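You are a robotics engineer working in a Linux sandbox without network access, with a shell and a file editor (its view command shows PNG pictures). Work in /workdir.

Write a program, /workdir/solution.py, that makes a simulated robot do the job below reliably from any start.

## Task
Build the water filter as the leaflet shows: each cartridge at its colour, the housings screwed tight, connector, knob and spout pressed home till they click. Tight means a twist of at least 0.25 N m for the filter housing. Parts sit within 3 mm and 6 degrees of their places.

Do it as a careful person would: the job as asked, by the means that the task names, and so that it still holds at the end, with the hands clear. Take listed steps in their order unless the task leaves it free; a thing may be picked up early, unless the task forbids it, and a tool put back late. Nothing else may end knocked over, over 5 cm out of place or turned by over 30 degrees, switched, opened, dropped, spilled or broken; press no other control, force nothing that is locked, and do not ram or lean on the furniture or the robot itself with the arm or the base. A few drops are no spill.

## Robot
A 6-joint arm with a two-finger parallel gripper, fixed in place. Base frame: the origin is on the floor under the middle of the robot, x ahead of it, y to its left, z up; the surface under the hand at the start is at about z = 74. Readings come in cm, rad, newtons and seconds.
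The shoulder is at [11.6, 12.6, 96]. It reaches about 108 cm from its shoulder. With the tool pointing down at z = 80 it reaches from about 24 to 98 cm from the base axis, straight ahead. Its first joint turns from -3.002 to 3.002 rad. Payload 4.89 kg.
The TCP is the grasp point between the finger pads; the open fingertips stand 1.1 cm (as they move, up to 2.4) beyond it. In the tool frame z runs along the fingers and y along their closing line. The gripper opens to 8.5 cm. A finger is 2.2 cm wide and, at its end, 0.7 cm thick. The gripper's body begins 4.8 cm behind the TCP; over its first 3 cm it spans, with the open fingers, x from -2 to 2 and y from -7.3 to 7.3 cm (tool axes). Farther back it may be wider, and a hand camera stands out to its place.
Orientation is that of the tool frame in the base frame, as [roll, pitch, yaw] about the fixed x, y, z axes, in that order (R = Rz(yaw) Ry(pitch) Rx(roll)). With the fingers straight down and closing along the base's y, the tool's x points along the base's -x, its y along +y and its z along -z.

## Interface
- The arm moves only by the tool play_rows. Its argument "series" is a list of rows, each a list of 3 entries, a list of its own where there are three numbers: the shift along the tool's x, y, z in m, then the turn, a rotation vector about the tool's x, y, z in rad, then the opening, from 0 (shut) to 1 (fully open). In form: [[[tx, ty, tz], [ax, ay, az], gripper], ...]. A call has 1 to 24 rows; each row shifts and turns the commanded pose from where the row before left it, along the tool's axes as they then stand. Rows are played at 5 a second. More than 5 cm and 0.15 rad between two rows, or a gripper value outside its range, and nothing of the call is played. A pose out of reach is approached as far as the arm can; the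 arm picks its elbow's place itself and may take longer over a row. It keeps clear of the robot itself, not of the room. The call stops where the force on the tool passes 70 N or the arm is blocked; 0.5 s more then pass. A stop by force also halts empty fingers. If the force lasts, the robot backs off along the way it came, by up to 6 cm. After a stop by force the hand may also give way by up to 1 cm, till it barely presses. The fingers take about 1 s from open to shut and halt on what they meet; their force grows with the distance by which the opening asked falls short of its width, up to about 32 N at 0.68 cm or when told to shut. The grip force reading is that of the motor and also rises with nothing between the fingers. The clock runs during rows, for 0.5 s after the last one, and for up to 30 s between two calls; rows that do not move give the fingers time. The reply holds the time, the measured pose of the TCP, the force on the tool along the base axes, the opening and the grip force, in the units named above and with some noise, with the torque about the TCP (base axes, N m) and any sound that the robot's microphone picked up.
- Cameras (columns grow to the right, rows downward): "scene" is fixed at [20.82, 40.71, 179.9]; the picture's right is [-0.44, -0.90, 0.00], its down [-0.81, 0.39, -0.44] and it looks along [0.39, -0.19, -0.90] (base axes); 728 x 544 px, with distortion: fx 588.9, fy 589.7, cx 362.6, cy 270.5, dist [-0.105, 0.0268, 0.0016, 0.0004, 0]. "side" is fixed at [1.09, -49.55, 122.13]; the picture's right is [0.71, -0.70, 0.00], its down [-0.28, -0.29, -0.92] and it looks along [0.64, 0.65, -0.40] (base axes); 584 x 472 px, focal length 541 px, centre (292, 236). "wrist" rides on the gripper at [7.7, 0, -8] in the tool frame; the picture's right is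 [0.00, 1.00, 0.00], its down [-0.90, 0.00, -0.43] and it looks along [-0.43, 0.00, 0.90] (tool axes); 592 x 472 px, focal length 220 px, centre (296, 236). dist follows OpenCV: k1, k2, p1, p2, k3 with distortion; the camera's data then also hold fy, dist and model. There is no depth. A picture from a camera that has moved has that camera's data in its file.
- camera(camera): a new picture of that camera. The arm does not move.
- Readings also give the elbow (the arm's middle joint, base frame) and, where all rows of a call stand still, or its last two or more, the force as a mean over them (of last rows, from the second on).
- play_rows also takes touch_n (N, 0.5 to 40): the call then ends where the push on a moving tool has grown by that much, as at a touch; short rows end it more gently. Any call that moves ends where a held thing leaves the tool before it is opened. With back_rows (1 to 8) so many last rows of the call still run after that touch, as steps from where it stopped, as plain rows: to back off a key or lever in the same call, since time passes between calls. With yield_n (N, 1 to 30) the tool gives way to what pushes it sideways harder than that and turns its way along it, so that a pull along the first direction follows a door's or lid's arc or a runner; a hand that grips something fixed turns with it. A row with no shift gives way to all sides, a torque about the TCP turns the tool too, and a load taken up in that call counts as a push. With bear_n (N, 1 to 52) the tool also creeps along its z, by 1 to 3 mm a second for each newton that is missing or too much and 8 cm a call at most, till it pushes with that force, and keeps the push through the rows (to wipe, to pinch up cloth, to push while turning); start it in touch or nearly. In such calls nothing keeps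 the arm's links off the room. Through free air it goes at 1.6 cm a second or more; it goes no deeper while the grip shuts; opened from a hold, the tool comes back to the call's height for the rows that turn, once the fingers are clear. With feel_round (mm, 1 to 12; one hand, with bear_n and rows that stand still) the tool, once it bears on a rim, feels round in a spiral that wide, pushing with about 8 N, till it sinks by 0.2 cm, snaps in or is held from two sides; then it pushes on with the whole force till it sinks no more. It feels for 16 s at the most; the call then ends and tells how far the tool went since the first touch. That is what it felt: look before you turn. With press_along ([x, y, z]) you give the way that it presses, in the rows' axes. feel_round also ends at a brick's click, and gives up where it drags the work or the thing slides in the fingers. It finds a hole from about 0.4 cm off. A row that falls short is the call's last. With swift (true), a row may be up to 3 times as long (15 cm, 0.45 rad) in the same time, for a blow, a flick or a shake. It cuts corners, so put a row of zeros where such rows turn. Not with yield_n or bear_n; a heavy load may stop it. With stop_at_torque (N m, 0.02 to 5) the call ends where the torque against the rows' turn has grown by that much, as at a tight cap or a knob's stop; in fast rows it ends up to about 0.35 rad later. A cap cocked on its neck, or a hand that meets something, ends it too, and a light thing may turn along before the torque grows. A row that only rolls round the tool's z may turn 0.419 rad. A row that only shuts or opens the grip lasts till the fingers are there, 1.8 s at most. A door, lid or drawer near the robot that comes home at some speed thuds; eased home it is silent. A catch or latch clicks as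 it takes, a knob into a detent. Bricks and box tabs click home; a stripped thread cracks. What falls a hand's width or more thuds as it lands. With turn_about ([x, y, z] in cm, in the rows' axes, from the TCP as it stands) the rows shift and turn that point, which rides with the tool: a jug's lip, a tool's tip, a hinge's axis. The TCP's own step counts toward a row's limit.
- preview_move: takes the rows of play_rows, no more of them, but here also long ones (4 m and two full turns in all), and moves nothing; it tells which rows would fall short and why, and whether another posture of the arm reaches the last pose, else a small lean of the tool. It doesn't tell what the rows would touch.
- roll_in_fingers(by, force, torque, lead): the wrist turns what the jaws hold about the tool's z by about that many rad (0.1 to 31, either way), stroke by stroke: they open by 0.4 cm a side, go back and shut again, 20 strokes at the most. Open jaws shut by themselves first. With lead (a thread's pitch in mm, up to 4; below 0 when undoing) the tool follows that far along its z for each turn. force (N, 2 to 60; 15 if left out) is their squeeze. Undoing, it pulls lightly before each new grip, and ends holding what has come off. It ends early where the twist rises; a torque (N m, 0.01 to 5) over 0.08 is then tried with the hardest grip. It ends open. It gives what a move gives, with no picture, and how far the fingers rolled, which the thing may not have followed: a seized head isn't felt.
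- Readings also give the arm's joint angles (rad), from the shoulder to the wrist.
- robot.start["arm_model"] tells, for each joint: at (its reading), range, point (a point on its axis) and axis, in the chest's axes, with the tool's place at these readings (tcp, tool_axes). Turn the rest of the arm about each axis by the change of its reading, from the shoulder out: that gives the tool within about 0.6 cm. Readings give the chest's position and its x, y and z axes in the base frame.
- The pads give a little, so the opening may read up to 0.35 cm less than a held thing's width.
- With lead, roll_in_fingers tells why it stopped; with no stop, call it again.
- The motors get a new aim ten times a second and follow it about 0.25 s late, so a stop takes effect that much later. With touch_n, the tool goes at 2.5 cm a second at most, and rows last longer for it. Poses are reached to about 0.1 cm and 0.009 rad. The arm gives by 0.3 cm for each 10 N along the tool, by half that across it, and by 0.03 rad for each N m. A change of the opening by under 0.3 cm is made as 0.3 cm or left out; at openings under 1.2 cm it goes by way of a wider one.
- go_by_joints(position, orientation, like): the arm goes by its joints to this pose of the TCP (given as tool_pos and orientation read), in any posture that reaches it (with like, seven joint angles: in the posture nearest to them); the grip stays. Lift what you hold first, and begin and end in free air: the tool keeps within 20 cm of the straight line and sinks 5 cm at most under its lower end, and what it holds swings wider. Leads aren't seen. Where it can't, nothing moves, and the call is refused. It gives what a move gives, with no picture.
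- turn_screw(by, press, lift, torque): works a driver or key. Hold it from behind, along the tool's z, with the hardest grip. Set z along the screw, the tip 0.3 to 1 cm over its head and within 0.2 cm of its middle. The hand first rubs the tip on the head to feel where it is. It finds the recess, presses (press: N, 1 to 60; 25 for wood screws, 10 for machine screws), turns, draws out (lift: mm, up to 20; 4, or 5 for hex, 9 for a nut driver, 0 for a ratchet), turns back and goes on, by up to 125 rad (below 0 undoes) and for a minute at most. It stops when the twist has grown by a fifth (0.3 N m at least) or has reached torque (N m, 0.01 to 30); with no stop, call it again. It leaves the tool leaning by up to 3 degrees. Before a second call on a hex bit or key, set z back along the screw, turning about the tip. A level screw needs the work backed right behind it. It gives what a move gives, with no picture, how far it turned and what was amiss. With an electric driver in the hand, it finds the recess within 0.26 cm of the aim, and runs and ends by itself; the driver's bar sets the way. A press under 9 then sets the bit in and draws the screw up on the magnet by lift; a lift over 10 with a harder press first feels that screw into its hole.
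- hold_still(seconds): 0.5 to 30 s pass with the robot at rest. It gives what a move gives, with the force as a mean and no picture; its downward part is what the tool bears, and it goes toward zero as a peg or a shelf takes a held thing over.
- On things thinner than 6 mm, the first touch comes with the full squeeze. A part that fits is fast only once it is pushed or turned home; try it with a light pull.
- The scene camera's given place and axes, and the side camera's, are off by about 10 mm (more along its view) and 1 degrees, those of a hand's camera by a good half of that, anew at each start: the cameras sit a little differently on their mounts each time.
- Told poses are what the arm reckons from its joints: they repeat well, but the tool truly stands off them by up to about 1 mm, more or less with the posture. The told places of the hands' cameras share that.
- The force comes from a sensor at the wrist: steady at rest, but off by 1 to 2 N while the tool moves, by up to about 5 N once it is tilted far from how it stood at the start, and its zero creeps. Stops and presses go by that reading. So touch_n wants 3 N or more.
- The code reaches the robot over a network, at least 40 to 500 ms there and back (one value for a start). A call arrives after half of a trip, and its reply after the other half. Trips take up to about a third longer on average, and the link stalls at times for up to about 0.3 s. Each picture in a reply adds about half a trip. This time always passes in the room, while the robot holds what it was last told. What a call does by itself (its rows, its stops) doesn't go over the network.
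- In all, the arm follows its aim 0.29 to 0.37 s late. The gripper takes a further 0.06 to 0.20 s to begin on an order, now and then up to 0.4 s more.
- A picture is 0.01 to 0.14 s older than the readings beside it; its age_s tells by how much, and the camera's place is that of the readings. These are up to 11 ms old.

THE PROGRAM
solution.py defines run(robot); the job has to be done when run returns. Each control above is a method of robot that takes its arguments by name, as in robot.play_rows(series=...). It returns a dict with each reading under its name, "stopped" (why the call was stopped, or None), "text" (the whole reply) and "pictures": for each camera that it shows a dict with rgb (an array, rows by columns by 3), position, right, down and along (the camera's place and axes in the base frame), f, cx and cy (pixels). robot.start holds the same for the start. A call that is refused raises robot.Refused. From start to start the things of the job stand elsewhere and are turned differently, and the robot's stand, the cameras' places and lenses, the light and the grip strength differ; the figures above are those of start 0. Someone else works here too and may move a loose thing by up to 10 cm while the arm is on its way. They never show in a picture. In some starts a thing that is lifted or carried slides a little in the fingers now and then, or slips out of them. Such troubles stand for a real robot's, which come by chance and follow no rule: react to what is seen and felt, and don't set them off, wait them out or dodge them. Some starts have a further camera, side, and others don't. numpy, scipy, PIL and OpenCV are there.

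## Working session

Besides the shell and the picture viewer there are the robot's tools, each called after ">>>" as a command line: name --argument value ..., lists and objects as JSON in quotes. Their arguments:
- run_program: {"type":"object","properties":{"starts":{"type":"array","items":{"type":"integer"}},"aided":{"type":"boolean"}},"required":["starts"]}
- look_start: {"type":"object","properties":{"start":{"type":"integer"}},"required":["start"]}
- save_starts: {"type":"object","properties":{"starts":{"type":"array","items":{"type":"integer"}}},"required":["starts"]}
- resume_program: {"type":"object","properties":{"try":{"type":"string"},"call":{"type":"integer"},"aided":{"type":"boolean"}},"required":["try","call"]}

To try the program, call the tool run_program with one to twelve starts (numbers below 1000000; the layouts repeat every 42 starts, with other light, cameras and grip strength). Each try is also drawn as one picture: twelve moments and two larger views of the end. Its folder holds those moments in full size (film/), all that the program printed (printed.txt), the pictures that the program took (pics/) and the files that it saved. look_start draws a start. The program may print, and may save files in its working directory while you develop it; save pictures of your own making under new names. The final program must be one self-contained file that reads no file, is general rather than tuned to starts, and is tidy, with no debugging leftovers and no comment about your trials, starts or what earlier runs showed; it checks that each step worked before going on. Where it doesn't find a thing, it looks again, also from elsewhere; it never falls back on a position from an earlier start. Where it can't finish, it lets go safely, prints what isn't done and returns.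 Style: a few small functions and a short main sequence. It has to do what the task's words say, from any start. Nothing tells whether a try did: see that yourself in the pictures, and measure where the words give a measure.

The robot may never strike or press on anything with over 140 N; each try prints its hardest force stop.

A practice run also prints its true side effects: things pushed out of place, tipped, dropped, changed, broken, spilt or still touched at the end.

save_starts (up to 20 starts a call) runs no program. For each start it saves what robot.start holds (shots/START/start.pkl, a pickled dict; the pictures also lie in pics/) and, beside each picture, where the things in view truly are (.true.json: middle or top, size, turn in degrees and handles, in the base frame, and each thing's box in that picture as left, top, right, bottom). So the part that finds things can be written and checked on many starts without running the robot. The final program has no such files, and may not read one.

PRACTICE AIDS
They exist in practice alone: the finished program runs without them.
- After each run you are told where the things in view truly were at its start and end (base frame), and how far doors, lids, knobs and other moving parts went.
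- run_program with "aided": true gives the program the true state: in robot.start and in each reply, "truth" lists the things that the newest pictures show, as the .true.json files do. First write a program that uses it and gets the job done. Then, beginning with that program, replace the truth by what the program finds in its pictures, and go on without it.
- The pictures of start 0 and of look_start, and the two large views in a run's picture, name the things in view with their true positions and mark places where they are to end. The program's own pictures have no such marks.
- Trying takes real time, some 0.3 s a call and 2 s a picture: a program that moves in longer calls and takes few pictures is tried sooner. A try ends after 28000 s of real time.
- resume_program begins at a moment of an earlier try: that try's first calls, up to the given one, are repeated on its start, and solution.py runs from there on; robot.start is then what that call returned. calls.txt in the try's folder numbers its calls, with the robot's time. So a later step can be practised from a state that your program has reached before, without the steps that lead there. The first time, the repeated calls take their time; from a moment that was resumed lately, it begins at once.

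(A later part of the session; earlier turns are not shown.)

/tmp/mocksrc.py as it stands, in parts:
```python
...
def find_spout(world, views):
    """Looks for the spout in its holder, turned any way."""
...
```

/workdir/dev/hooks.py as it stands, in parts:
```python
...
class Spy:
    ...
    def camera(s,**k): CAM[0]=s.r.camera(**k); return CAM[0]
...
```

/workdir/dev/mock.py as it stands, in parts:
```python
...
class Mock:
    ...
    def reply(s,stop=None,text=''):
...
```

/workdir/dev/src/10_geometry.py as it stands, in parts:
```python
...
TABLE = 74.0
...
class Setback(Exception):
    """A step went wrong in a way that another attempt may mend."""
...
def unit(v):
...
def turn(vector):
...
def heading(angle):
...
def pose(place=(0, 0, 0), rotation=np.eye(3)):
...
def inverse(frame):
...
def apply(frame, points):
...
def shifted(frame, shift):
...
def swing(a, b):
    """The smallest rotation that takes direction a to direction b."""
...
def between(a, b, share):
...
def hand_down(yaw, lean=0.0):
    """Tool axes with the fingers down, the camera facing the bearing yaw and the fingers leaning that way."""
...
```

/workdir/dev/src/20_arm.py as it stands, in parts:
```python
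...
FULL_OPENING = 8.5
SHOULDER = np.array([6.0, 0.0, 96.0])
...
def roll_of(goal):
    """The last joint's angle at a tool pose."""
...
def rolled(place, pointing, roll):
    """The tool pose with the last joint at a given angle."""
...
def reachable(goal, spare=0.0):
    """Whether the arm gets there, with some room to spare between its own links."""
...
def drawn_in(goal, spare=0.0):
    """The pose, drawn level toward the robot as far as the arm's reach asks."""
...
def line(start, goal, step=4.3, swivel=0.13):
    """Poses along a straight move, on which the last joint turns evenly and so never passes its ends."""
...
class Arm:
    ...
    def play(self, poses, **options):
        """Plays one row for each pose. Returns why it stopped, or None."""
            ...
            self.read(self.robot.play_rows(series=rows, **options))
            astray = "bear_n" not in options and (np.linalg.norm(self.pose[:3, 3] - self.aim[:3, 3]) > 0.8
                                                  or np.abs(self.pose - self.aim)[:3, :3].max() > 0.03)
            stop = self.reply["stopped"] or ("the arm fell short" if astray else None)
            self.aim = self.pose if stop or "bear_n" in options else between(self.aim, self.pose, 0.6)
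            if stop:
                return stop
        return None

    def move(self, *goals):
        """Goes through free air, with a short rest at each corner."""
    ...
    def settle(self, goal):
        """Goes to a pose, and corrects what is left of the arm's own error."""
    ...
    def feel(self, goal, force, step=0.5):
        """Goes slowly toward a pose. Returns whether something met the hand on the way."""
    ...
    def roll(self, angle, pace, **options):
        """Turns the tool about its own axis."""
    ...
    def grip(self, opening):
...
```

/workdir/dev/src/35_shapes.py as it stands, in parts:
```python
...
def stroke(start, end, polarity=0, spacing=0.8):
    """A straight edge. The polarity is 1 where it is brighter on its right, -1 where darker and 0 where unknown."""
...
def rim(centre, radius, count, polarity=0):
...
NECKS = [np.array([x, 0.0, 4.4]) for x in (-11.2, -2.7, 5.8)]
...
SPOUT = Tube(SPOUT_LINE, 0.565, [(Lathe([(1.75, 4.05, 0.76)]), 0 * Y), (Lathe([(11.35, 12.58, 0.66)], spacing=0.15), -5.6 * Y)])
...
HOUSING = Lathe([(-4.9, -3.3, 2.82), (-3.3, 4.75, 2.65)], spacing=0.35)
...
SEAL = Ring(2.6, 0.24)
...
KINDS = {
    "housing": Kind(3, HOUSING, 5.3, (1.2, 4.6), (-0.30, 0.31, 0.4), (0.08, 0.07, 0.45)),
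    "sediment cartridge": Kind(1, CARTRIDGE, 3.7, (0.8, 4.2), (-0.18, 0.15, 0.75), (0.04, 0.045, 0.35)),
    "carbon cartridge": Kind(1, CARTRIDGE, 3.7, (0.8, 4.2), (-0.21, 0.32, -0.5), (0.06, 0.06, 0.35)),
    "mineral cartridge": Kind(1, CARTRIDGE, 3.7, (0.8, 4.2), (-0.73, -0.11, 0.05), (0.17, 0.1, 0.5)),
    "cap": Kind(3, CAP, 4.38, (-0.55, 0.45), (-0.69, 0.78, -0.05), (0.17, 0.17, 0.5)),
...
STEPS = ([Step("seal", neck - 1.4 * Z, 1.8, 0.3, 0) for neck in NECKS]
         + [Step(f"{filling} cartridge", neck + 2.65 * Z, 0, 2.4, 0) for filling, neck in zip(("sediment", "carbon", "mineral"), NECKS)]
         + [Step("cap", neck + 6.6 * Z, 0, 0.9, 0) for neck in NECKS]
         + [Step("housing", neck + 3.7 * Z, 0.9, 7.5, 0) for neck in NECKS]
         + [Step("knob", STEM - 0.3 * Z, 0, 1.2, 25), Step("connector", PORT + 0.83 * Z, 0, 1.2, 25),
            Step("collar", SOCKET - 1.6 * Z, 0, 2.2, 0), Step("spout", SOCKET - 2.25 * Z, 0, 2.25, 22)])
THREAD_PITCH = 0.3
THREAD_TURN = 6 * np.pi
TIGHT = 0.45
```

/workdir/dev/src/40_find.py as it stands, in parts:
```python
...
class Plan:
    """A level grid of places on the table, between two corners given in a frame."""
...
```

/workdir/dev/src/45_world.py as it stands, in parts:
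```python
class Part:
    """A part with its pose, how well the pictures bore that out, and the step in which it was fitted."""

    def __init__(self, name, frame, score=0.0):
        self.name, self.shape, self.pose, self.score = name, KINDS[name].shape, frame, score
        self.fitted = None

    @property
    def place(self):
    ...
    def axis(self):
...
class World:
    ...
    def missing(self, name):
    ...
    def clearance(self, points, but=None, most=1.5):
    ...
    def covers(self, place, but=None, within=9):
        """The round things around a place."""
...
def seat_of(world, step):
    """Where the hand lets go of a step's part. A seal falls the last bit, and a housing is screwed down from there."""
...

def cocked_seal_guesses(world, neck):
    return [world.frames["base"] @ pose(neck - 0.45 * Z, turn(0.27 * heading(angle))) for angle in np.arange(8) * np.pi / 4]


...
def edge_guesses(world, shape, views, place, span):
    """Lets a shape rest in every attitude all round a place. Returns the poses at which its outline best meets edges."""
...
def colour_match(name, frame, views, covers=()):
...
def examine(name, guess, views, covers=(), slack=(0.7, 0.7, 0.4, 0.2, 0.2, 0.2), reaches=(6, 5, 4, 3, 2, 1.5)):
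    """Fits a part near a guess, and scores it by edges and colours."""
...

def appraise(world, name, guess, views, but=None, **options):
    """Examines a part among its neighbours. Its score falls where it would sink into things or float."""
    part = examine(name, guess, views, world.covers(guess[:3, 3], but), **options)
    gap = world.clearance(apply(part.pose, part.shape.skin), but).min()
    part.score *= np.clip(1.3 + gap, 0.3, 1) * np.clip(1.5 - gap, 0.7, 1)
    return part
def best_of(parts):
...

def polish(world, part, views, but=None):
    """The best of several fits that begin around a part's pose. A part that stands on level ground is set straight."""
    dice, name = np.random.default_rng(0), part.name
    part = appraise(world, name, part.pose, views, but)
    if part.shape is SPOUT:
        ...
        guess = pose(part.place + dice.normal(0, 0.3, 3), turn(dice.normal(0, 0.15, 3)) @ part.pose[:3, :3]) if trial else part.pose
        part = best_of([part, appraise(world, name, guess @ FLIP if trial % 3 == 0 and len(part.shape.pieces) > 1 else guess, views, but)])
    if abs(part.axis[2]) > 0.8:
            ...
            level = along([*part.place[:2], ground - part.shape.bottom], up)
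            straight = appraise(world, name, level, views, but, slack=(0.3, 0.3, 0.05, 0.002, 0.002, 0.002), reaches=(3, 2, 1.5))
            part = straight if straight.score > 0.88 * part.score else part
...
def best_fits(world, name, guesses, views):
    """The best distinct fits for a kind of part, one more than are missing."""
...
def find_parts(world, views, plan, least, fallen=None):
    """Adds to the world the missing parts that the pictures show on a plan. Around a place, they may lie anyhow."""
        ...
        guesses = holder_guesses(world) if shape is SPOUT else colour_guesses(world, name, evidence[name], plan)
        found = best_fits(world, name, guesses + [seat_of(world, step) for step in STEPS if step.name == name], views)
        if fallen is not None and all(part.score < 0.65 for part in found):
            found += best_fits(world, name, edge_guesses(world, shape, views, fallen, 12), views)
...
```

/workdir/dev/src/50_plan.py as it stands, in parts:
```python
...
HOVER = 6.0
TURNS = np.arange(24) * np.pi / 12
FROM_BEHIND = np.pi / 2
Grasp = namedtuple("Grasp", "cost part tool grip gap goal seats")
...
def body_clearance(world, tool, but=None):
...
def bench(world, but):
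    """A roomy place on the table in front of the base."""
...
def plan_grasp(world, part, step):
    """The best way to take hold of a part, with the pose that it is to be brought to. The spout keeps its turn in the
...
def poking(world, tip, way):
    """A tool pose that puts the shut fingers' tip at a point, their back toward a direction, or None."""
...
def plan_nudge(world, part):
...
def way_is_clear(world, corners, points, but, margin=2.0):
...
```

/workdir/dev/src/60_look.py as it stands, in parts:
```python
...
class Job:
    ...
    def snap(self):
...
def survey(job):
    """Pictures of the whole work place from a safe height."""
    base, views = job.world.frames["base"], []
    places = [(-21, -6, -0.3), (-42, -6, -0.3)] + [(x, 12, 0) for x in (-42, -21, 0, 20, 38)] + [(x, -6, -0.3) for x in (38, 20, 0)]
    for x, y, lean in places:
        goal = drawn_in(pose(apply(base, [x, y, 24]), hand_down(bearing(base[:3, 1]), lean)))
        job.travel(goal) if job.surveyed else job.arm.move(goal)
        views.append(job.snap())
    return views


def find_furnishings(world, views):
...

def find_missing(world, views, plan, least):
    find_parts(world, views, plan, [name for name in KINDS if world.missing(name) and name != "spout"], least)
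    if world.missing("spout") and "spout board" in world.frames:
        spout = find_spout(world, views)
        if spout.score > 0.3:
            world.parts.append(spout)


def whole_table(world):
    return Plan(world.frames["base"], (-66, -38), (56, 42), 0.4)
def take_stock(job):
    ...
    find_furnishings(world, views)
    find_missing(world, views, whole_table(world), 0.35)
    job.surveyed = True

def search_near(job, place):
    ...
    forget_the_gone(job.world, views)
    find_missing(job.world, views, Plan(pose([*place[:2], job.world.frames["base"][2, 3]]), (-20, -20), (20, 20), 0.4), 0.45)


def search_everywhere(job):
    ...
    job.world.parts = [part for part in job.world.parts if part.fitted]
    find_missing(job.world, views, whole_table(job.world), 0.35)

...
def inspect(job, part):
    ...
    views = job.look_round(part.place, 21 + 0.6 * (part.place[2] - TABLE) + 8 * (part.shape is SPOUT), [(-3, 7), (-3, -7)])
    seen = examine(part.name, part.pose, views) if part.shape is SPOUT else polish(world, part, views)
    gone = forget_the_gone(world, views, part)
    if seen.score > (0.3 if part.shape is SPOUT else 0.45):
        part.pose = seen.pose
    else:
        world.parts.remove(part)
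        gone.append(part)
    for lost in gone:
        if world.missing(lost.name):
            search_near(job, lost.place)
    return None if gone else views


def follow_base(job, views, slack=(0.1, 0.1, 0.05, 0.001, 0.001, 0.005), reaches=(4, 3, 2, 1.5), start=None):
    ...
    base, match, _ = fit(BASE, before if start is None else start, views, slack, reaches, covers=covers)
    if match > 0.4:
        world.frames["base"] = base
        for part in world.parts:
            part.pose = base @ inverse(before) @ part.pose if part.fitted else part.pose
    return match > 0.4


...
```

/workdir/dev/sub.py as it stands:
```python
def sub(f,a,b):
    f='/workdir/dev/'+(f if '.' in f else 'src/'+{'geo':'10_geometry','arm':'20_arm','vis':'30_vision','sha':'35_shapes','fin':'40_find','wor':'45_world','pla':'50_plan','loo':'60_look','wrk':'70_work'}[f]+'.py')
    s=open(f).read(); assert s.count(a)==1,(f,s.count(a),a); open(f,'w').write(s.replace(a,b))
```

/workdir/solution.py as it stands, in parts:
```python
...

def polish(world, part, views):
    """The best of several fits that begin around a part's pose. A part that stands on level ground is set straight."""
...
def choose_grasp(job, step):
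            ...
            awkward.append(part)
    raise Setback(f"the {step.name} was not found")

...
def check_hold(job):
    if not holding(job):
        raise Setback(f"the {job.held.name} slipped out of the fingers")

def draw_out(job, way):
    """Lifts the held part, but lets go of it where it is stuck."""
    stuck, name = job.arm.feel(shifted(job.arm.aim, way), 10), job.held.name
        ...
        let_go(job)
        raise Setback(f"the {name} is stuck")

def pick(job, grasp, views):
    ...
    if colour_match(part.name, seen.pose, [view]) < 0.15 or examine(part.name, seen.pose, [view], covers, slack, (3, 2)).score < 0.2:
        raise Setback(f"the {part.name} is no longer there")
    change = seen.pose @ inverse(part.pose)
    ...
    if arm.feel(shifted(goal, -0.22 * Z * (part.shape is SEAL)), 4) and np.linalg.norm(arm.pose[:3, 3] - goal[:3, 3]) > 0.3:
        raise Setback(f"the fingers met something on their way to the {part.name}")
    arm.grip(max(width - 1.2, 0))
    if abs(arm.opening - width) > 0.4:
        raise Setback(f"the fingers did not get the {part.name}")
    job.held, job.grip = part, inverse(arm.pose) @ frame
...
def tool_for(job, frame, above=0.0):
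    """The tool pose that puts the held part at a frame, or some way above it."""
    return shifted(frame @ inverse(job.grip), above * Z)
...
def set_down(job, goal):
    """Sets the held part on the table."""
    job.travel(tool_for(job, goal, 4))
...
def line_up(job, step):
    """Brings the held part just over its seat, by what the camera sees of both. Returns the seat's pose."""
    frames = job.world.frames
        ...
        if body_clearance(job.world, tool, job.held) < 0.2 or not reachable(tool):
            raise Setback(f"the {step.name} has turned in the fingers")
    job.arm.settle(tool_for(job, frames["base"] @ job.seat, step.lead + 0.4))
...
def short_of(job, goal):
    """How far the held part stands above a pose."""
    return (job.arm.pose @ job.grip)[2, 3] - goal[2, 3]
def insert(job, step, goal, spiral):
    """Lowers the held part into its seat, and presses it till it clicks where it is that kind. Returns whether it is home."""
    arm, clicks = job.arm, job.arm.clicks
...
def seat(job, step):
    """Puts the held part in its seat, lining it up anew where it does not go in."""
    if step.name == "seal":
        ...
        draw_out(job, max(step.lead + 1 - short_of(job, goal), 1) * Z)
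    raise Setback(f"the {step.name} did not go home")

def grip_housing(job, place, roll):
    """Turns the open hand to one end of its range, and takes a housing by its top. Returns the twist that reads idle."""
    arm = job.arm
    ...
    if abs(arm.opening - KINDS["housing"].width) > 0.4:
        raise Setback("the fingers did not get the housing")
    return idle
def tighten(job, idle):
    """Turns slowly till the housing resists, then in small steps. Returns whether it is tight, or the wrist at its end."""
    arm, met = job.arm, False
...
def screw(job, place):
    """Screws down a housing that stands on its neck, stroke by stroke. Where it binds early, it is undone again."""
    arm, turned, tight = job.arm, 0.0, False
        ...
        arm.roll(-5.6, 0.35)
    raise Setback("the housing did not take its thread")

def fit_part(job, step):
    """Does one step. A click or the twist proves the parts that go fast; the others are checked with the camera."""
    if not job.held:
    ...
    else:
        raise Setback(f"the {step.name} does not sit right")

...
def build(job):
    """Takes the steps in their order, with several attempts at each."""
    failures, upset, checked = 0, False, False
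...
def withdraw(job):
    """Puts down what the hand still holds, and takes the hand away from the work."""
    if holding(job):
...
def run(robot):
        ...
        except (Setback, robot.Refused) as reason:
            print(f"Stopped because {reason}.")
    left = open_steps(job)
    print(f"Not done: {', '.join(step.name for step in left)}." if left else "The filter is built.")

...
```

```bash
cd /workdir/dev; cp -r src old/src_ctx7a; cat > /tmp/e1.py <<'EOF'
import sys; sys.path.insert(0,'/workdir/dev')
from sub import sub
sub('pla','FROM_BEHIND = np.pi / 2','FROM_BEHIND = -np.pi / 2')
# arm
sub('arm','''            astray = "bear_n" not in options and (np.linalg.norm(self.pose[:3, 3] - self.aim[:3, 3]) > 0.8
                                                  or np.abs(self.pose - self.aim)[:3, :3].max() > 0.03)
            stop = self.reply["stopped"] or ("the arm fell short" if astray else None)
            self.aim = self.pose if stop or "bear_n" in options else between(self.aim, self.pose, 0.6)
            if stop:
                return stop
        return None
''','''            stop, pressed = self.reply["stopped"], np.linalg.norm(self.reply["contact_force"]) > 12
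            astray = np.linalg.norm(self.pose[:3, 3] - self.aim[:3, 3]) > 0.8 or np.abs(self.pose - self.aim)[:3, :3].max() > 0.03
            if stop or "bear_n" in options:
                self.aim, astray = self.pose, False
            elif not pressed:
                self.aim = between(self.aim, self.pose, 1.0 if astray else 0.6)
            if stop or astray:
                return stop or "the arm fell short"
        return None
''')
# world: no `but` in appraise / polish
sub('wor','''def appraise(world, name, guess, views, but=None, **options):
    """Examines a part among its neighbours. Its score falls where it would sink into things or float."""
    part = examine(name, guess, views, world.covers(guess[:3, 3], but), **options)
    gap = world.clearance(apply(part.pose, part.shape.skin), but).min()
''','''def appraise(world, name, guess, views, **options):
    """Examines a part that is not yet in the world. Its score falls where it would sink into things or float."""
    part = examine(name, guess, views, world.covers(guess[:3, 3]), **options)
    gap = world.clearance(apply(part.pose, part.shape.skin)).min()
''')
sub('wor','def polish(world, part, views, but=None):','def polish(world, part, views):')
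sub('wor','part = appraise(world, name, part.pose, views, but)','part = appraise(world, name, part.pose, views)')
sub('wor','else guess, views, but)])','else guess, views)])')
sub('wor','appraise(world, name, level, views, but, slack','appraise(world, name, level, views, slack')
# look
sub('loo','''def find_missing(world, views, plan, least):
    find_parts(world, views, plan, [name for name in KINDS if world.missing(name) and name != "spout"], least)
    if world.missing("spout") and "spout board" in world.frames:
        spout = find_spout(world, views)
        if spout.score > 0.3:
            world.parts.append(spout)


''','')
sub('loo','''    find_missing(world, views, whole_table(world), 0.35)
    job.surveyed = True''','''    find_parts(world, views, whole_table(world), 0.35)
    job.surveyed = True''')
sub('loo','''    find_missing(job.world, views, Plan(pose([*place[:2], job.world.frames["base"][2, 3]]), (-20, -20), (20, 20), 0.4), 0.45)
''','''    find_parts(job.world, views, Plan(pose([*place[:2], job.world.frames["base"][2, 3]]), (-20, -20), (20, 20), 0.4), 0.45, place)
''')
sub('loo','''    find_missing(job.world, views, whole_table(job.world), 0.35)''','''    find_parts(job.world, views, whole_table(job.world), 0.35)''')
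sub('loo','''    """Pictures of the whole work place from a safe height."""
    base, views = job.world.frames["base"], []
''','''    """Pictures of the whole work place from a safe height, each time from other places."""
    base, views = job.world.frames["base"] @ pose(min(job.surveys, 1) * 8 * heading(-1.9 * job.surveys)), []
''')
sub('loo','''        job.travel(goal) if job.surveyed else job.arm.move(goal)
        views.append(job.snap())
    return views
''','''        job.travel(goal) if job.surveyed else job.arm.move(goal)
        views.append(job.snap())
    job.surveys += 1
    return views
''')
EOF
python3 /tmp/e1.py; grep -n "surveyed" src/*.py; ls /workdir/runs | tail -20; grep -h "inspect spout\|inspect seal" /workdir/runs/016_start*/log.txt | head -20
```

```text
src/60_look.py:11:        self.held, self.grip, self.seat, self.surveyed = None, None, None, False
src/60_look.py:17:        if self.surveyed:
src/60_look.py:92:        job.travel(goal) if job.surveyed else job.arm.move(goal)
src/60_look.py:120:    job.surveyed = True
src/70_work.py:280:    if job.surveyed:
014_start2
014_start31
015_start0
015_start1
015_start2
015_start3
015_start31
015_start5
016_start0
016_start1
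016_start10
016_start11
016_start2
016_start3
016_start4
016_start5
016_start6
016_start7
016_start8
016_start9
85.20 #16 inspect seal True [-24.52 -1.10 1.94] moved [-0.03 -0.01 -0.01] err[-0.07 0.01 -0.03] t0/0
122.90 #22 inspect seal True [-31.47 -0.26 1.95] moved [-0.02 -0.02 -0.02] err[-0.06 0.03 -0.02] t0/0
162.10 #28 inspect seal True [-38.46 0.48 1.97] moved [-0.04 -0.03 -0.08] err[-0.07 -0.01 -0.04] t0/0
219.40 #40 inspect seal False [5.80 0.00 3.00] moved [0.00 0.00 0.00] err[-0.03 -0.03 -0.99] t0/16
79.80 #16 inspect seal True [-25.36 -5.19 1.90] moved [-0.00 0.01 -0.02] err[-0.01 -0.02 -0.08] t0/0
113.10 #22 inspect seal True [-32.35 -5.12 1.94] moved [0.01 -0.02 -0.05] err[0.03 -0.05 -0.10] t0/0
149.30 #28 inspect seal True [-39.36 -4.99 1.92] moved [0.02 -0.00 -0.04] err[0.00 -0.09 -0.07] t0/0
1105.60 #136 inspect spout True [42.77 0.12 1.00] moved [-0.02 0.04 -0.01] err[-0.05 -0.06 -0.28] t4/4
86.90 #16 inspect seal True [-25.49 -5.99 1.89] moved [-0.01 -0.06 -0.02] err[-0.00 -0.04 0.05] t0/0
127.10 #22 inspect seal True [-32.58 -6.04 1.91] moved [-0.03 -0.04 -0.00] err[-0.01 -0.04 0.08] t0/0
166.80 #28 inspect seal True [-39.47 -5.98 1.90] moved [-0.02 -0.04 -0.00] err[0.01 -0.04 0.06] t0/0
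1201.90 #132 inspect spout True [41.46 0.73 1.03] moved [0.08 0.09 -0.03] err[-0.06 -0.03 -0.16] t4/4
72.20 #16 inspect seal True [-27.17 -5.32 1.95] moved [0.00 -0.04 -0.02] err[-0.01 -0.01 0.00] t0/0
102.10 #22 inspect seal True [-34.16 -4.70 1.93] moved [0.01 -0.02 -0.02] err[-0.03 -0.00 -0.04] t0/0
135.70 #28 inspect seal True [-41.11 -3.91 1.94] moved [0.01 -0.05 0.00] err[-0.00 0.00 -0.01] t0/0
868.20 #118 inspect spout True [40.12 -5.35 0.99] moved [-0.05 -0.01 -0.06] err[-0.03 -0.01 -0.21] t4/4
78.30 #16 inspect seal True [-25.98 -7.11 1.95] moved [-0.00 -0.02 0.00] err[0.02 -0.01 0.01] t0/0
112.30 #22 inspect seal True [-33.03 -7.27 1.92] moved [-0.00 0.00 -0.03] err[0.00 0.01 -0.05] t0/0
147.80 #28 inspect seal True [-40.05 -7.42 1.92] moved [-0.02 0.01 -0.05] err[-0.01 -0.01 -0.06] t0/0
79.70 #16 inspect seal True [-26.78 0.54 1.86] moved [-0.02 0.02 0.00] err[0.04 -0.04 -0.06] t0/0
```

```bash
cd /workdir/dev; cat > /tmp/e2.py <<'EOF'
import sys; sys.path.insert(0,'/workdir/dev')
from sub import sub
sub('loo','self.held, self.grip, self.seat, self.surveyed = None, None, None, False','self.held, self.grip, self.seat, self.surveys = None, None, None, 0')
sub('loo','        if self.surveyed:\n','        if self.surveys:\n')
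sub('loo','''        job.travel(goal) if job.surveyed else job.arm.move(goal)
''','''        if not job.surveys:
            job.arm.move(goal)
        elif way_is_clear(job.world, [goal, goal], job.hand_points(), None, 3):
            job.travel(goal)
''')
sub('loo','''    find_parts(world, views, whole_table(world), 0.35)
    job.surveyed = True
''','''    find_parts(world, views, whole_table(world), 0.35)
''')
sub('loo','''    seen = examine(part.name, part.pose, views) if part.shape is SPOUT else polish(world, part, views)
    gone = forget_the_gone(world, views, part)
    if seen.score > (0.3 if part.shape is SPOUT else 0.45):
        part.pose = seen.pose
    else:
        world.parts.remove(part)
        gone.append(part)
''','''    gone = forget_the_gone(world, views, part)
    world.parts.remove(part)
    seen = polish(world, part, views)
    if seen.score < 0.55 and part.shape is not SPOUT:
        seen = best_of([seen] + best_fits(world, part.name, edge_guesses(world, part.shape, views, part.place, 2.5), views))
    if seen.score > (0.3 if part.shape is SPOUT else 0.45):
        part.pose = seen.pose
        world.parts.append(part)
    else:
        gone.append(part)
''')
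sub('loo','''    if match > 0.4:
        world.frames["base"] = base
        for part in world.parts:
            part.pose = base @ inverse(before) @ part.pose if part.fitted else part.pose
    return match > 0.4
''','''    found = match > (0.6 if start is None else 0.5)
    if found:
        world.frames["base"] = base
        for part in world.parts:
            part.pose = base @ inverse(before) @ part.pose if part.fitted else part.pose
    return found
''')
sub('wor','''    """A part with its pose, how well the pictures bore that out, and the step in which it was fitted."""
''','''    """A part with its pose, how well the pictures bore that out, the step in which it was fitted, how often it has
    been in the way of that, and how far it has been screwed."""
''')
sub('wor','        self.fitted = None\n','        self.fitted, self.snags, self.turned = None, 0, 0.0\n')
sub('wor','''        found = best_fits(world, name, guesses + [seat_of(world, step) for step in STEPS if step.name == name], views)
''','''        found = best_fits(world, name, guesses + seat_guesses(world, name), views)
''')
sub('wor','''def cocked_seal_guesses(world, neck):
    return [world.frames["base"] @ pose(neck - 0.45 * Z, turn(0.27 * heading(angle))) for angle in np.arange(8) * np.pi / 4]
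''','''def seat_guesses(world, name):
    """Poses of a part that rests on one of its seats. A seal may also hang there on one side."""
    guesses = [pose(step.home + step.early * (name == "housing") * Z) for step in STEPS if step.name == name]
    if name == "seal":
        guesses += [pose(neck - 0.45 * Z, turn(0.27 * heading(k * np.pi / 4))) for neck in NECKS for k in range(8)]
    return [world.frames["base"] @ guess for guess in guesses]
''')
sub('loo','''        seen = best_of([seen] + best_fits(world, part.name, edge_guesses(world, part.shape, views, part.place, 2.5), views))
''','''        guesses = edge_guesses(world, part.shape, views, part.place, 2.5) + seat_guesses(world, part.name)
        seen = best_of([seen] + best_fits(world, part.name, guesses, views))
''')
EOF
python3 /tmp/e2.py
cat > src/70_work.py <<'EOF'


# ---------------------------------------------------------------- handling

def loose_parts(job, step):
    """The loose parts of a step's kind, the handiest first."""
    home = apply(job.world.frames["base"], step.home)
    return sorted((part for part in job.world.parts if part.name == step.name and not part.fitted),
                  key=lambda part: (np.linalg.norm(part.place - home) > 5, part.snags, abs(part.axis[2]) < 0.7,
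                                    np.linalg.norm(part.place - SHOULDER)))


def find_loose(job, step):
    """A loose part of the step's kind, and close pictures of it."""
    if not loose_parts(job, step):
        search_everywhere(job)
    for _ in range(5):
        for part in loose_parts(job, step)[:1]:
            views = inspect(job, part)
            if views:
                return part, views
    raise Setback(f"the {step.name} was not found")


def holding(job):
    return job.held is not None and job.arm.opening > KINDS[job.held.name].width - 0.4


def check_hold(job):
    if not holding(job):
        raise Setback(f"the {job.held.name} slipped out of the fingers")


def draw_out(job, way):
    """Lifts the held part, but lets go of it where it is stuck."""
    stuck, name = job.arm.feel(shifted(job.arm.aim, way), 10), job.held.name
    check_hold(job)
    if stuck:
        let_go(job)
        raise Setback(f"the {name} is stuck")


def pick(job, grasp, views):
    """Grips a part, after a last look from right above it."""
    arm, part, width = job.arm, grasp.part, KINDS[grasp.part.name].width
    arm.asked = min(width + grasp.gap, FULL_OPENING)
    job.travel(drawn_in(shifted(grasp.tool, HOVER * Z)))
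    view, covers = job.snap(), job.world.covers(part.place, part)
    slack = (0.1, 0.1, 0.04, 0.01, 0.01, 0.01)
    seen = examine(part.name, part.pose, views + [view], covers, slack, (4, 3, 2, 1.5))
    if colour_match(part.name, seen.pose, [view]) < 0.15 or examine(part.name, seen.pose, [view], covers, slack, (3, 2)).score < 0.2:
        raise Setback(f"the {part.name} is no longer there")
    goal = seen.pose @ inverse(part.pose) @ grasp.tool
    arm.settle(shifted(goal, min(HOVER - 1, part.shape.radius * 2 + 1) * Z))
    if arm.feel(shifted(goal, -0.22 * Z * (part.shape is SEAL)), 4) and np.linalg.norm(arm.pose[:3, 3] - goal[:3, 3]) > 0.3:
        raise Setback(f"the fingers met something on their way to the {part.name}")
    arm.grip(max(width - 1.2, 0))
    if abs(arm.opening - width) > 0.4:
        raise Setback(f"the fingers did not get the {part.name}")
    job.held, job.grip = part, inverse(arm.pose) @ goal @ grasp.grip
    job.grip[1, 3] = grasp.grip[1, 3]


def tool_for(job, frame, above=0.0):
    """The tool pose that puts the held part at a frame, or some way above it."""
    return shifted(frame @ inverse(job.grip), above * Z)


def let_go(job, rise=HOVER):
    """Opens the fingers and lifts them off. They leave the spout lengthwise, since one may be under its arc."""
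    arm, part, job.held = job.arm, job.held, None
    part.pose = arm.pose @ job.grip
    arm.grip(KINDS[part.name].width + 0.9)
    clear = shifted(arm.aim, -3.5 * arm.aim[:3, 2] if part.shape is SPOUT else 0.5 * Z)
    arm.move(clear, drawn_in(shifted(clear, (rise - 0.5) * Z)))


def set_down(job, goal):
    """Sets the held part on the table."""
    job.travel(tool_for(job, goal, 4))
    check_hold(job)
    follow_grip(job, job.snap())
    job.arm.move(tool_for(job, goal, 0.8))
    job.arm.feel(tool_for(job, goal, -0.6), 3, 0.2)
    check_hold(job)
    let_go(job)


def poke(job, tools):
    """Moves the shut fingers gently through some poses, as far as they get, and lifts them off."""
    job.arm.asked = 0.0
    job.travel(drawn_in(shifted(tools[0], HOVER * Z)))
    job.arm.settle(shifted(tools[0], 3 * Z))
    any(job.arm.feel(tool, 9, 0.3) for tool in tools)
    job.arm.move(drawn_in(shifted(job.arm.aim, HOVER * Z)))


def press_seal(job, seal, home):
    """Strokes the high side of a seal down that hangs on the rim of its neck."""
    outward = unit(-seal.axis * np.sign(seal.axis[2]) * [1, 1, 0])
    start = poking(job.world, home + 2.3 * outward + 2.2 * Z, outward)
    if start is not None:
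        poke(job, [start, shifted(start, 0.75 * outward - 0.7 * Z), shifted(start, 0.75 * outward - 1.7 * Z)])
    seal.snags += 1


def nudge(job, part):
    start, end = plan_nudge(job.world, part)
    poke(job, [start, end])
    part.pose = shifted(part.pose, 0.7 * (end - start)[:3, 3])


def take(job, step, part, views):
    """Takes a part, or brings it nearer to that. Returns whether it is now held so that it can go to its seat."""
    grasp = plan_grasp(job.world, part, step)
    if grasp.tool is None:
        part.snags += 1
        if part.snags > 1:
            nudge(job, part)
        return False
    pick(job, grasp, views)
    if part.shape is SPOUT and not grasp.seats:
        job.arm.move(tool_for(job, grasp.goal))
        let_go(job)
        return False
    draw_out(job, 2.5 * (part.axis if part.shape is SPOUT and part.axis[2] > 0.95 else Z))
    job.seat = inverse(job.world.frames["base"]) @ grasp.goal
    if not grasp.seats:
        set_down(job, grasp.goal)
    return grasp.seats


def fetch(job, step):
    """Returns a part for the step. Either it is held and ready for its seat, or it rests there under the hand."""
    for _ in range(9):
        part, views = find_loose(job, step)
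        home = apply(job.world.frames["base"], step.home)
        there = not step.push and np.hypot(*(part.place - home)[:2]) < 0.5 and part.snags < 3
        if there and abs(part.axis[2]) > np.cos(0.09) and part.place[2] - home[2] < (1.4 if part.shape is HOUSING else 0.3):
            part.snags += 1
            job.travel(rolled(part.place + (part.shape.top + HOVER) * Z, -Z, 0))
            return part
        if there and part.shape is SEAL:
            press_seal(job, part, home)
        elif take(job, step, part, views):
            return part
    raise Setback(f"the {step.name} could not be taken the right way up")


# ---------------------------------------------------------------- fitting the parts

def line_up(job, step):
    """Brings the held part just over its seat, by what the camera sees of both. Returns the seat's pose."""
    frames = job.world.frames
    for above, go in ((step.lead + 5, job.travel), (step.lead + 1.2, lambda tool: job.arm.feel(tool, 6))):
        go(tool_for(job, frames["base"] @ job.seat, above))
        check_hold(job)
        view = job.snap()
        follow_grip(job, view)
        if not follow_base(job, [view]):
            refind_base(job)
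            job.travel(tool_for(job, frames["base"] @ job.seat, step.lead + 5))
        tool = tool_for(job, frames["base"] @ job.seat)
        if body_clearance(job.world, tool, job.held) < 0.2 or not reachable(tool):
            raise Setback(f"the {step.name} has turned in the fingers")
    job.arm.settle(tool_for(job, frames["base"] @ job.seat, step.lead + 0.4))
    return frames["base"] @ job.seat


def short_of(job, goal):
    """How far the held part stands above a pose."""
    return (job.arm.pose @ job.grip)[2, 3] - goal[2, 3]


def lower(job, goal, height, force, step):
    """Moves the held part straight to a height above a pose. Returns whether it met something on the way."""
    met = job.arm.feel(shifted(job.arm.aim, (height - short_of(job, goal)) * Z), force, step)
    check_hold(job)
    return met


def insert(job, step, goal, spiral):
    """Lowers the held part into its seat, and presses it till it clicks where it is that kind. Returns whether it is home."""
    arm, clicks = job.arm, job.arm.clicks
    met = arm.feel(tool_for(job, goal, step.lead - 0.8), 4, 0.2)
    check_hold(job)
    if step.push and not met:
        arm.feel(tool_for(job, goal), 4, 0.3)
    if step.push or met and short_of(job, goal) > step.lead - 0.55:
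        arm.play([arm.aim] * 4, bear_n=step.push or 6, feel_round=spiral, press_along=(-arm.aim[2, :3]).tolist())
    if step.push:
        return arm.clicks > clicks
    if short_of(job, goal) > 0.25 or not met:
        lower(job, goal, -0.3, 4, 0.4)
    check_hold(job)
    return short_of(job, goal) < (2.5 if step.name == "housing" else 0.35)


def tap_in(job, step, goal):
    """Taps the spout's foot round the socket's mouth, mainly along the pads. Returns whether it has entered."""
    spots = [0.16 * np.array([column + row % 2 / 2, 0.87 * row]) for column, row in product(range(-4, 5), range(-2, 3))]
    for spot in sorted(spots, key=lambda spot: np.hypot(spot[0], 1.6 * spot[1]))[:25]:
        above = short_of(job, goal) + 0.35 * spot.any()
        aside = shifted(goal, pad_axes(job.arm.pose)[:, :2] @ spot)
        job.arm.move(shifted(job.arm.aim, 0.35 * spot.any() * Z), tool_for(job, aside, above))
        lower(job, goal, step.lead - 0.9, 5, 0.2)
        if short_of(job, goal) < step.lead - 0.6:
            return True
    return False


def insert_spout(job, step, goal):
    """The spout is too long for feeling round under pressure, which would swing it in the fingers."""
    clicks = job.arm.clicks
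    for force in (step.push, step.push + 7) if tap_in(job, step, goal) else ():
        lower(job, goal, 0.7, 5, 0.3)
        lower(job, goal, -1.3, force, 0.1)
        if job.arm.clicks > clicks:
            return True
    return False


def drop_seal(job, goal):
    """Hooks the seal's far side over the neck, draws it back, and lowers it till the inner finger nearly touches the rim."""
    outward = unit((goal[:3, 3] - tool_for(job, goal)[:3, 3]) * [1, 1, 0])
    dipped = pose(goal[:3, 3] - 0.4 * Z, turn(0.12 * np.cross(Z, outward)) @ goal[:3, :3])
    job.arm.settle(tool_for(job, shifted(dipped, 0.08 * outward), 0.7))
    job.arm.feel(tool_for(job, shifted(dipped, 0.08 * outward), 0.15), 3, 0.2)
    job.arm.feel(tool_for(job, shifted(dipped, -0.08 * outward), -0.2), 3, 0.1)


def seat(job, step):
    """Puts the held part in its seat, lining it up anew where it does not go in."""
    if step.name == "seal":
        return drop_seal(job, line_up(job, step))
    for spiral in (3, 4, 5):
        goal = line_up(job, step)
        if insert_spout(job, step, goal) if step.name == "spout" else insert(job, step, goal, spiral):
            return
        draw_out(job, max(step.lead + 1 - short_of(job, goal), 1) * Z)
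    raise Setback(f"the {step.name} did not go home")


def grip_housing(job, place, roll):
    """Turns the open hand to one end of its range, and takes a housing by its top. Returns the twist that reads idle."""
    arm = job.arm
    arm.grip(KINDS["housing"].width + 1.0)
    arm.move(rolled(place + 4.0 * Z, -Z, roll_of(arm.aim)))
    arm.roll(roll - roll_of(arm.aim), 0.41)
    idle = arm.twist
    arm.grip(0)
    if abs(arm.opening - KINDS["housing"].width) > 0.4:
        raise Setback("the fingers did not get the housing")
    return idle


def tighten(job, idle):
    """Turns slowly till the housing resists, then in small steps. Returns whether it is tight, or the wrist at its end."""
    arm, met = job.arm, False
    for _ in range(40):
        if arm.twist - idle > TIGHT or roll_of(arm.pose) > 2.8:
            break
        met = met or arm.twist - idle > 0.15
        if met:
            arm.roll(0.02, 0.03, bear_n=12)
        else:
            met = bool(arm.roll(min(0.7, 2.85 - roll_of(arm.pose)), 0.03, bear_n=12, stop_at_torque=0.15))
    return arm.twist - idle > TIGHT


def screw(job, housing, place):
    """Screws down a housing that stands on its neck, stroke by stroke. Where it binds early, it is undone again."""
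    arm, tight = job.arm, False
    while not tight and housing.turned < 2 * THREAD_TURN:
        idle = grip_housing(job, place - min(housing.turned, THREAD_TURN) * THREAD_PITCH / (2 * np.pi) * Z, -2.8)
        quick = min(5.6, THREAD_TURN - 1.5 - housing.turned)
        if quick < 1 or arm.roll(quick, 0.35, bear_n=6, stop_at_torque=0.2) or quick < 5:
            tight = tighten(job, idle)
        housing.turned += roll_of(arm.pose) + 2.8
    if tight and housing.turned > 0.7 * THREAD_TURN:
        return arm.grip(KINDS["housing"].width + 1.0)
    for _ in range(int(housing.turned / 5.6) + 1 if tight else 0):
        grip_housing(job, place, 2.8)
        arm.roll(-5.6, 0.35)
    housing.turned, housing.snags = 0.0, housing.snags + 1
    raise Setback("the housing did not take its thread")


def fit_part(job, step):
    """Does one step. A click or the twist proves the parts that go fast; the others are checked with the camera."""
    part = job.held or fetch(job, step)
    if job.held:
        seat(job, step)
        part.fitted = step if step.push else None
        let_go(job, 0.5 if part.shape is HOUSING else HOVER)
    if part.shape is HOUSING:
        screw(job, part, seat_of(job.world, step)[:3, 3])
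        part.fitted = step
        job.arm.move(shifted(job.arm.aim, HOVER * Z))
    if part.fitted:
        part.pose = job.world.frames["base"] @ pose(step.home)
        follow_base(job, [job.snap()], (0.3, 0.3, 0.05, 0.001, 0.001, 0.03), (8, 6, 4, 3, 2, 1.5))
    elif confirm(job, step, part, [job.snap()]):
        part.fitted = step
    else:
        raise Setback(f"the {step.name} does not sit right")


def put_aside(job):
    """Stands the held part on the bench."""
    part, frame = job.held, job.arm.pose @ job.grip
    set_down(job, pose(bench(job.world, part) - part.shape.bottom * Z, swing(frame[:3, 2], Z) @ frame[:3, :3]))


def recover(job, failures):
    """Frees the hand after a setback, and looks for a part that was lost. The spout, which can't stand, is kept a while."""
    arm, part, place = job.arm, job.held, job.arm.pose[:3, 3] * [1, 1, 0] + TABLE * Z
    arm.grip(arm.asked)
    if not holding(job):
        job.held = None
        job.world.parts = [other for other in job.world.parts if other is not part]
        arm.grip(arm.opening + 1.0)
    arm.play(line(arm.aim, drawn_in(shifted(arm.aim, 3 * Z))))
    if job.held and (part.shape is not SPOUT or failures > 2):
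        put_aside(job)
    elif part and not job.held:
        search_near(job, place)
        audit(job)


def open_steps(job):
    return [step for step in STEPS if not any(part.fitted is step for part in job.world.parts)]


def build(job):
    """Takes the steps in their order, with several attempts at each."""
    failures, checked = 0, False
    while open_steps(job):
        try:
            if failures:
                recover(job, failures)
            if open_steps(job)[0].name == "housing" and not checked:
                audit(job)
                checked = True
            fit_part(job, open_steps(job)[0])
            failures = 0
        except Exception:
            failures += 1
            if failures > 7:
                raise


def withdraw(job):
    """Puts down what the hand still holds, and takes the hand away from the work."""
    if holding(job):
        put_aside(job)
    if job.surveys:
        job.travel(pose(apply(job.world.frames["base"], [0, -12, 30]), hand_down(0)))


def run(robot):
    job = Job(robot)
    for stage in ((take_stock, build), (withdraw,)):
        try:
            for work in stage:
                work(job)
        except Exception as reason:
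            print(f"Stopped because {reason}.")
    left = open_steps(job)
    print(f"Not done: {', '.join(step.name for step in left)}." if left else "The filter is built.")
EOF
sed -i 's/Step("spout", SOCKET - 2.25 \* Z, 0, 2.25, 22)/Step("spout", SOCKET - 2.25 * Z, 0, 2.25, 19)/' src/35_shapes.py; grep -n '"spout", SOCKET' src/35_shapes.py
```

```text
235:            Step("collar", SOCKET - 1.6 * Z, 0, 2.2, 0), Step("spout", SOCKET - 2.25 * Z, 0, 2.25, 19)])
```

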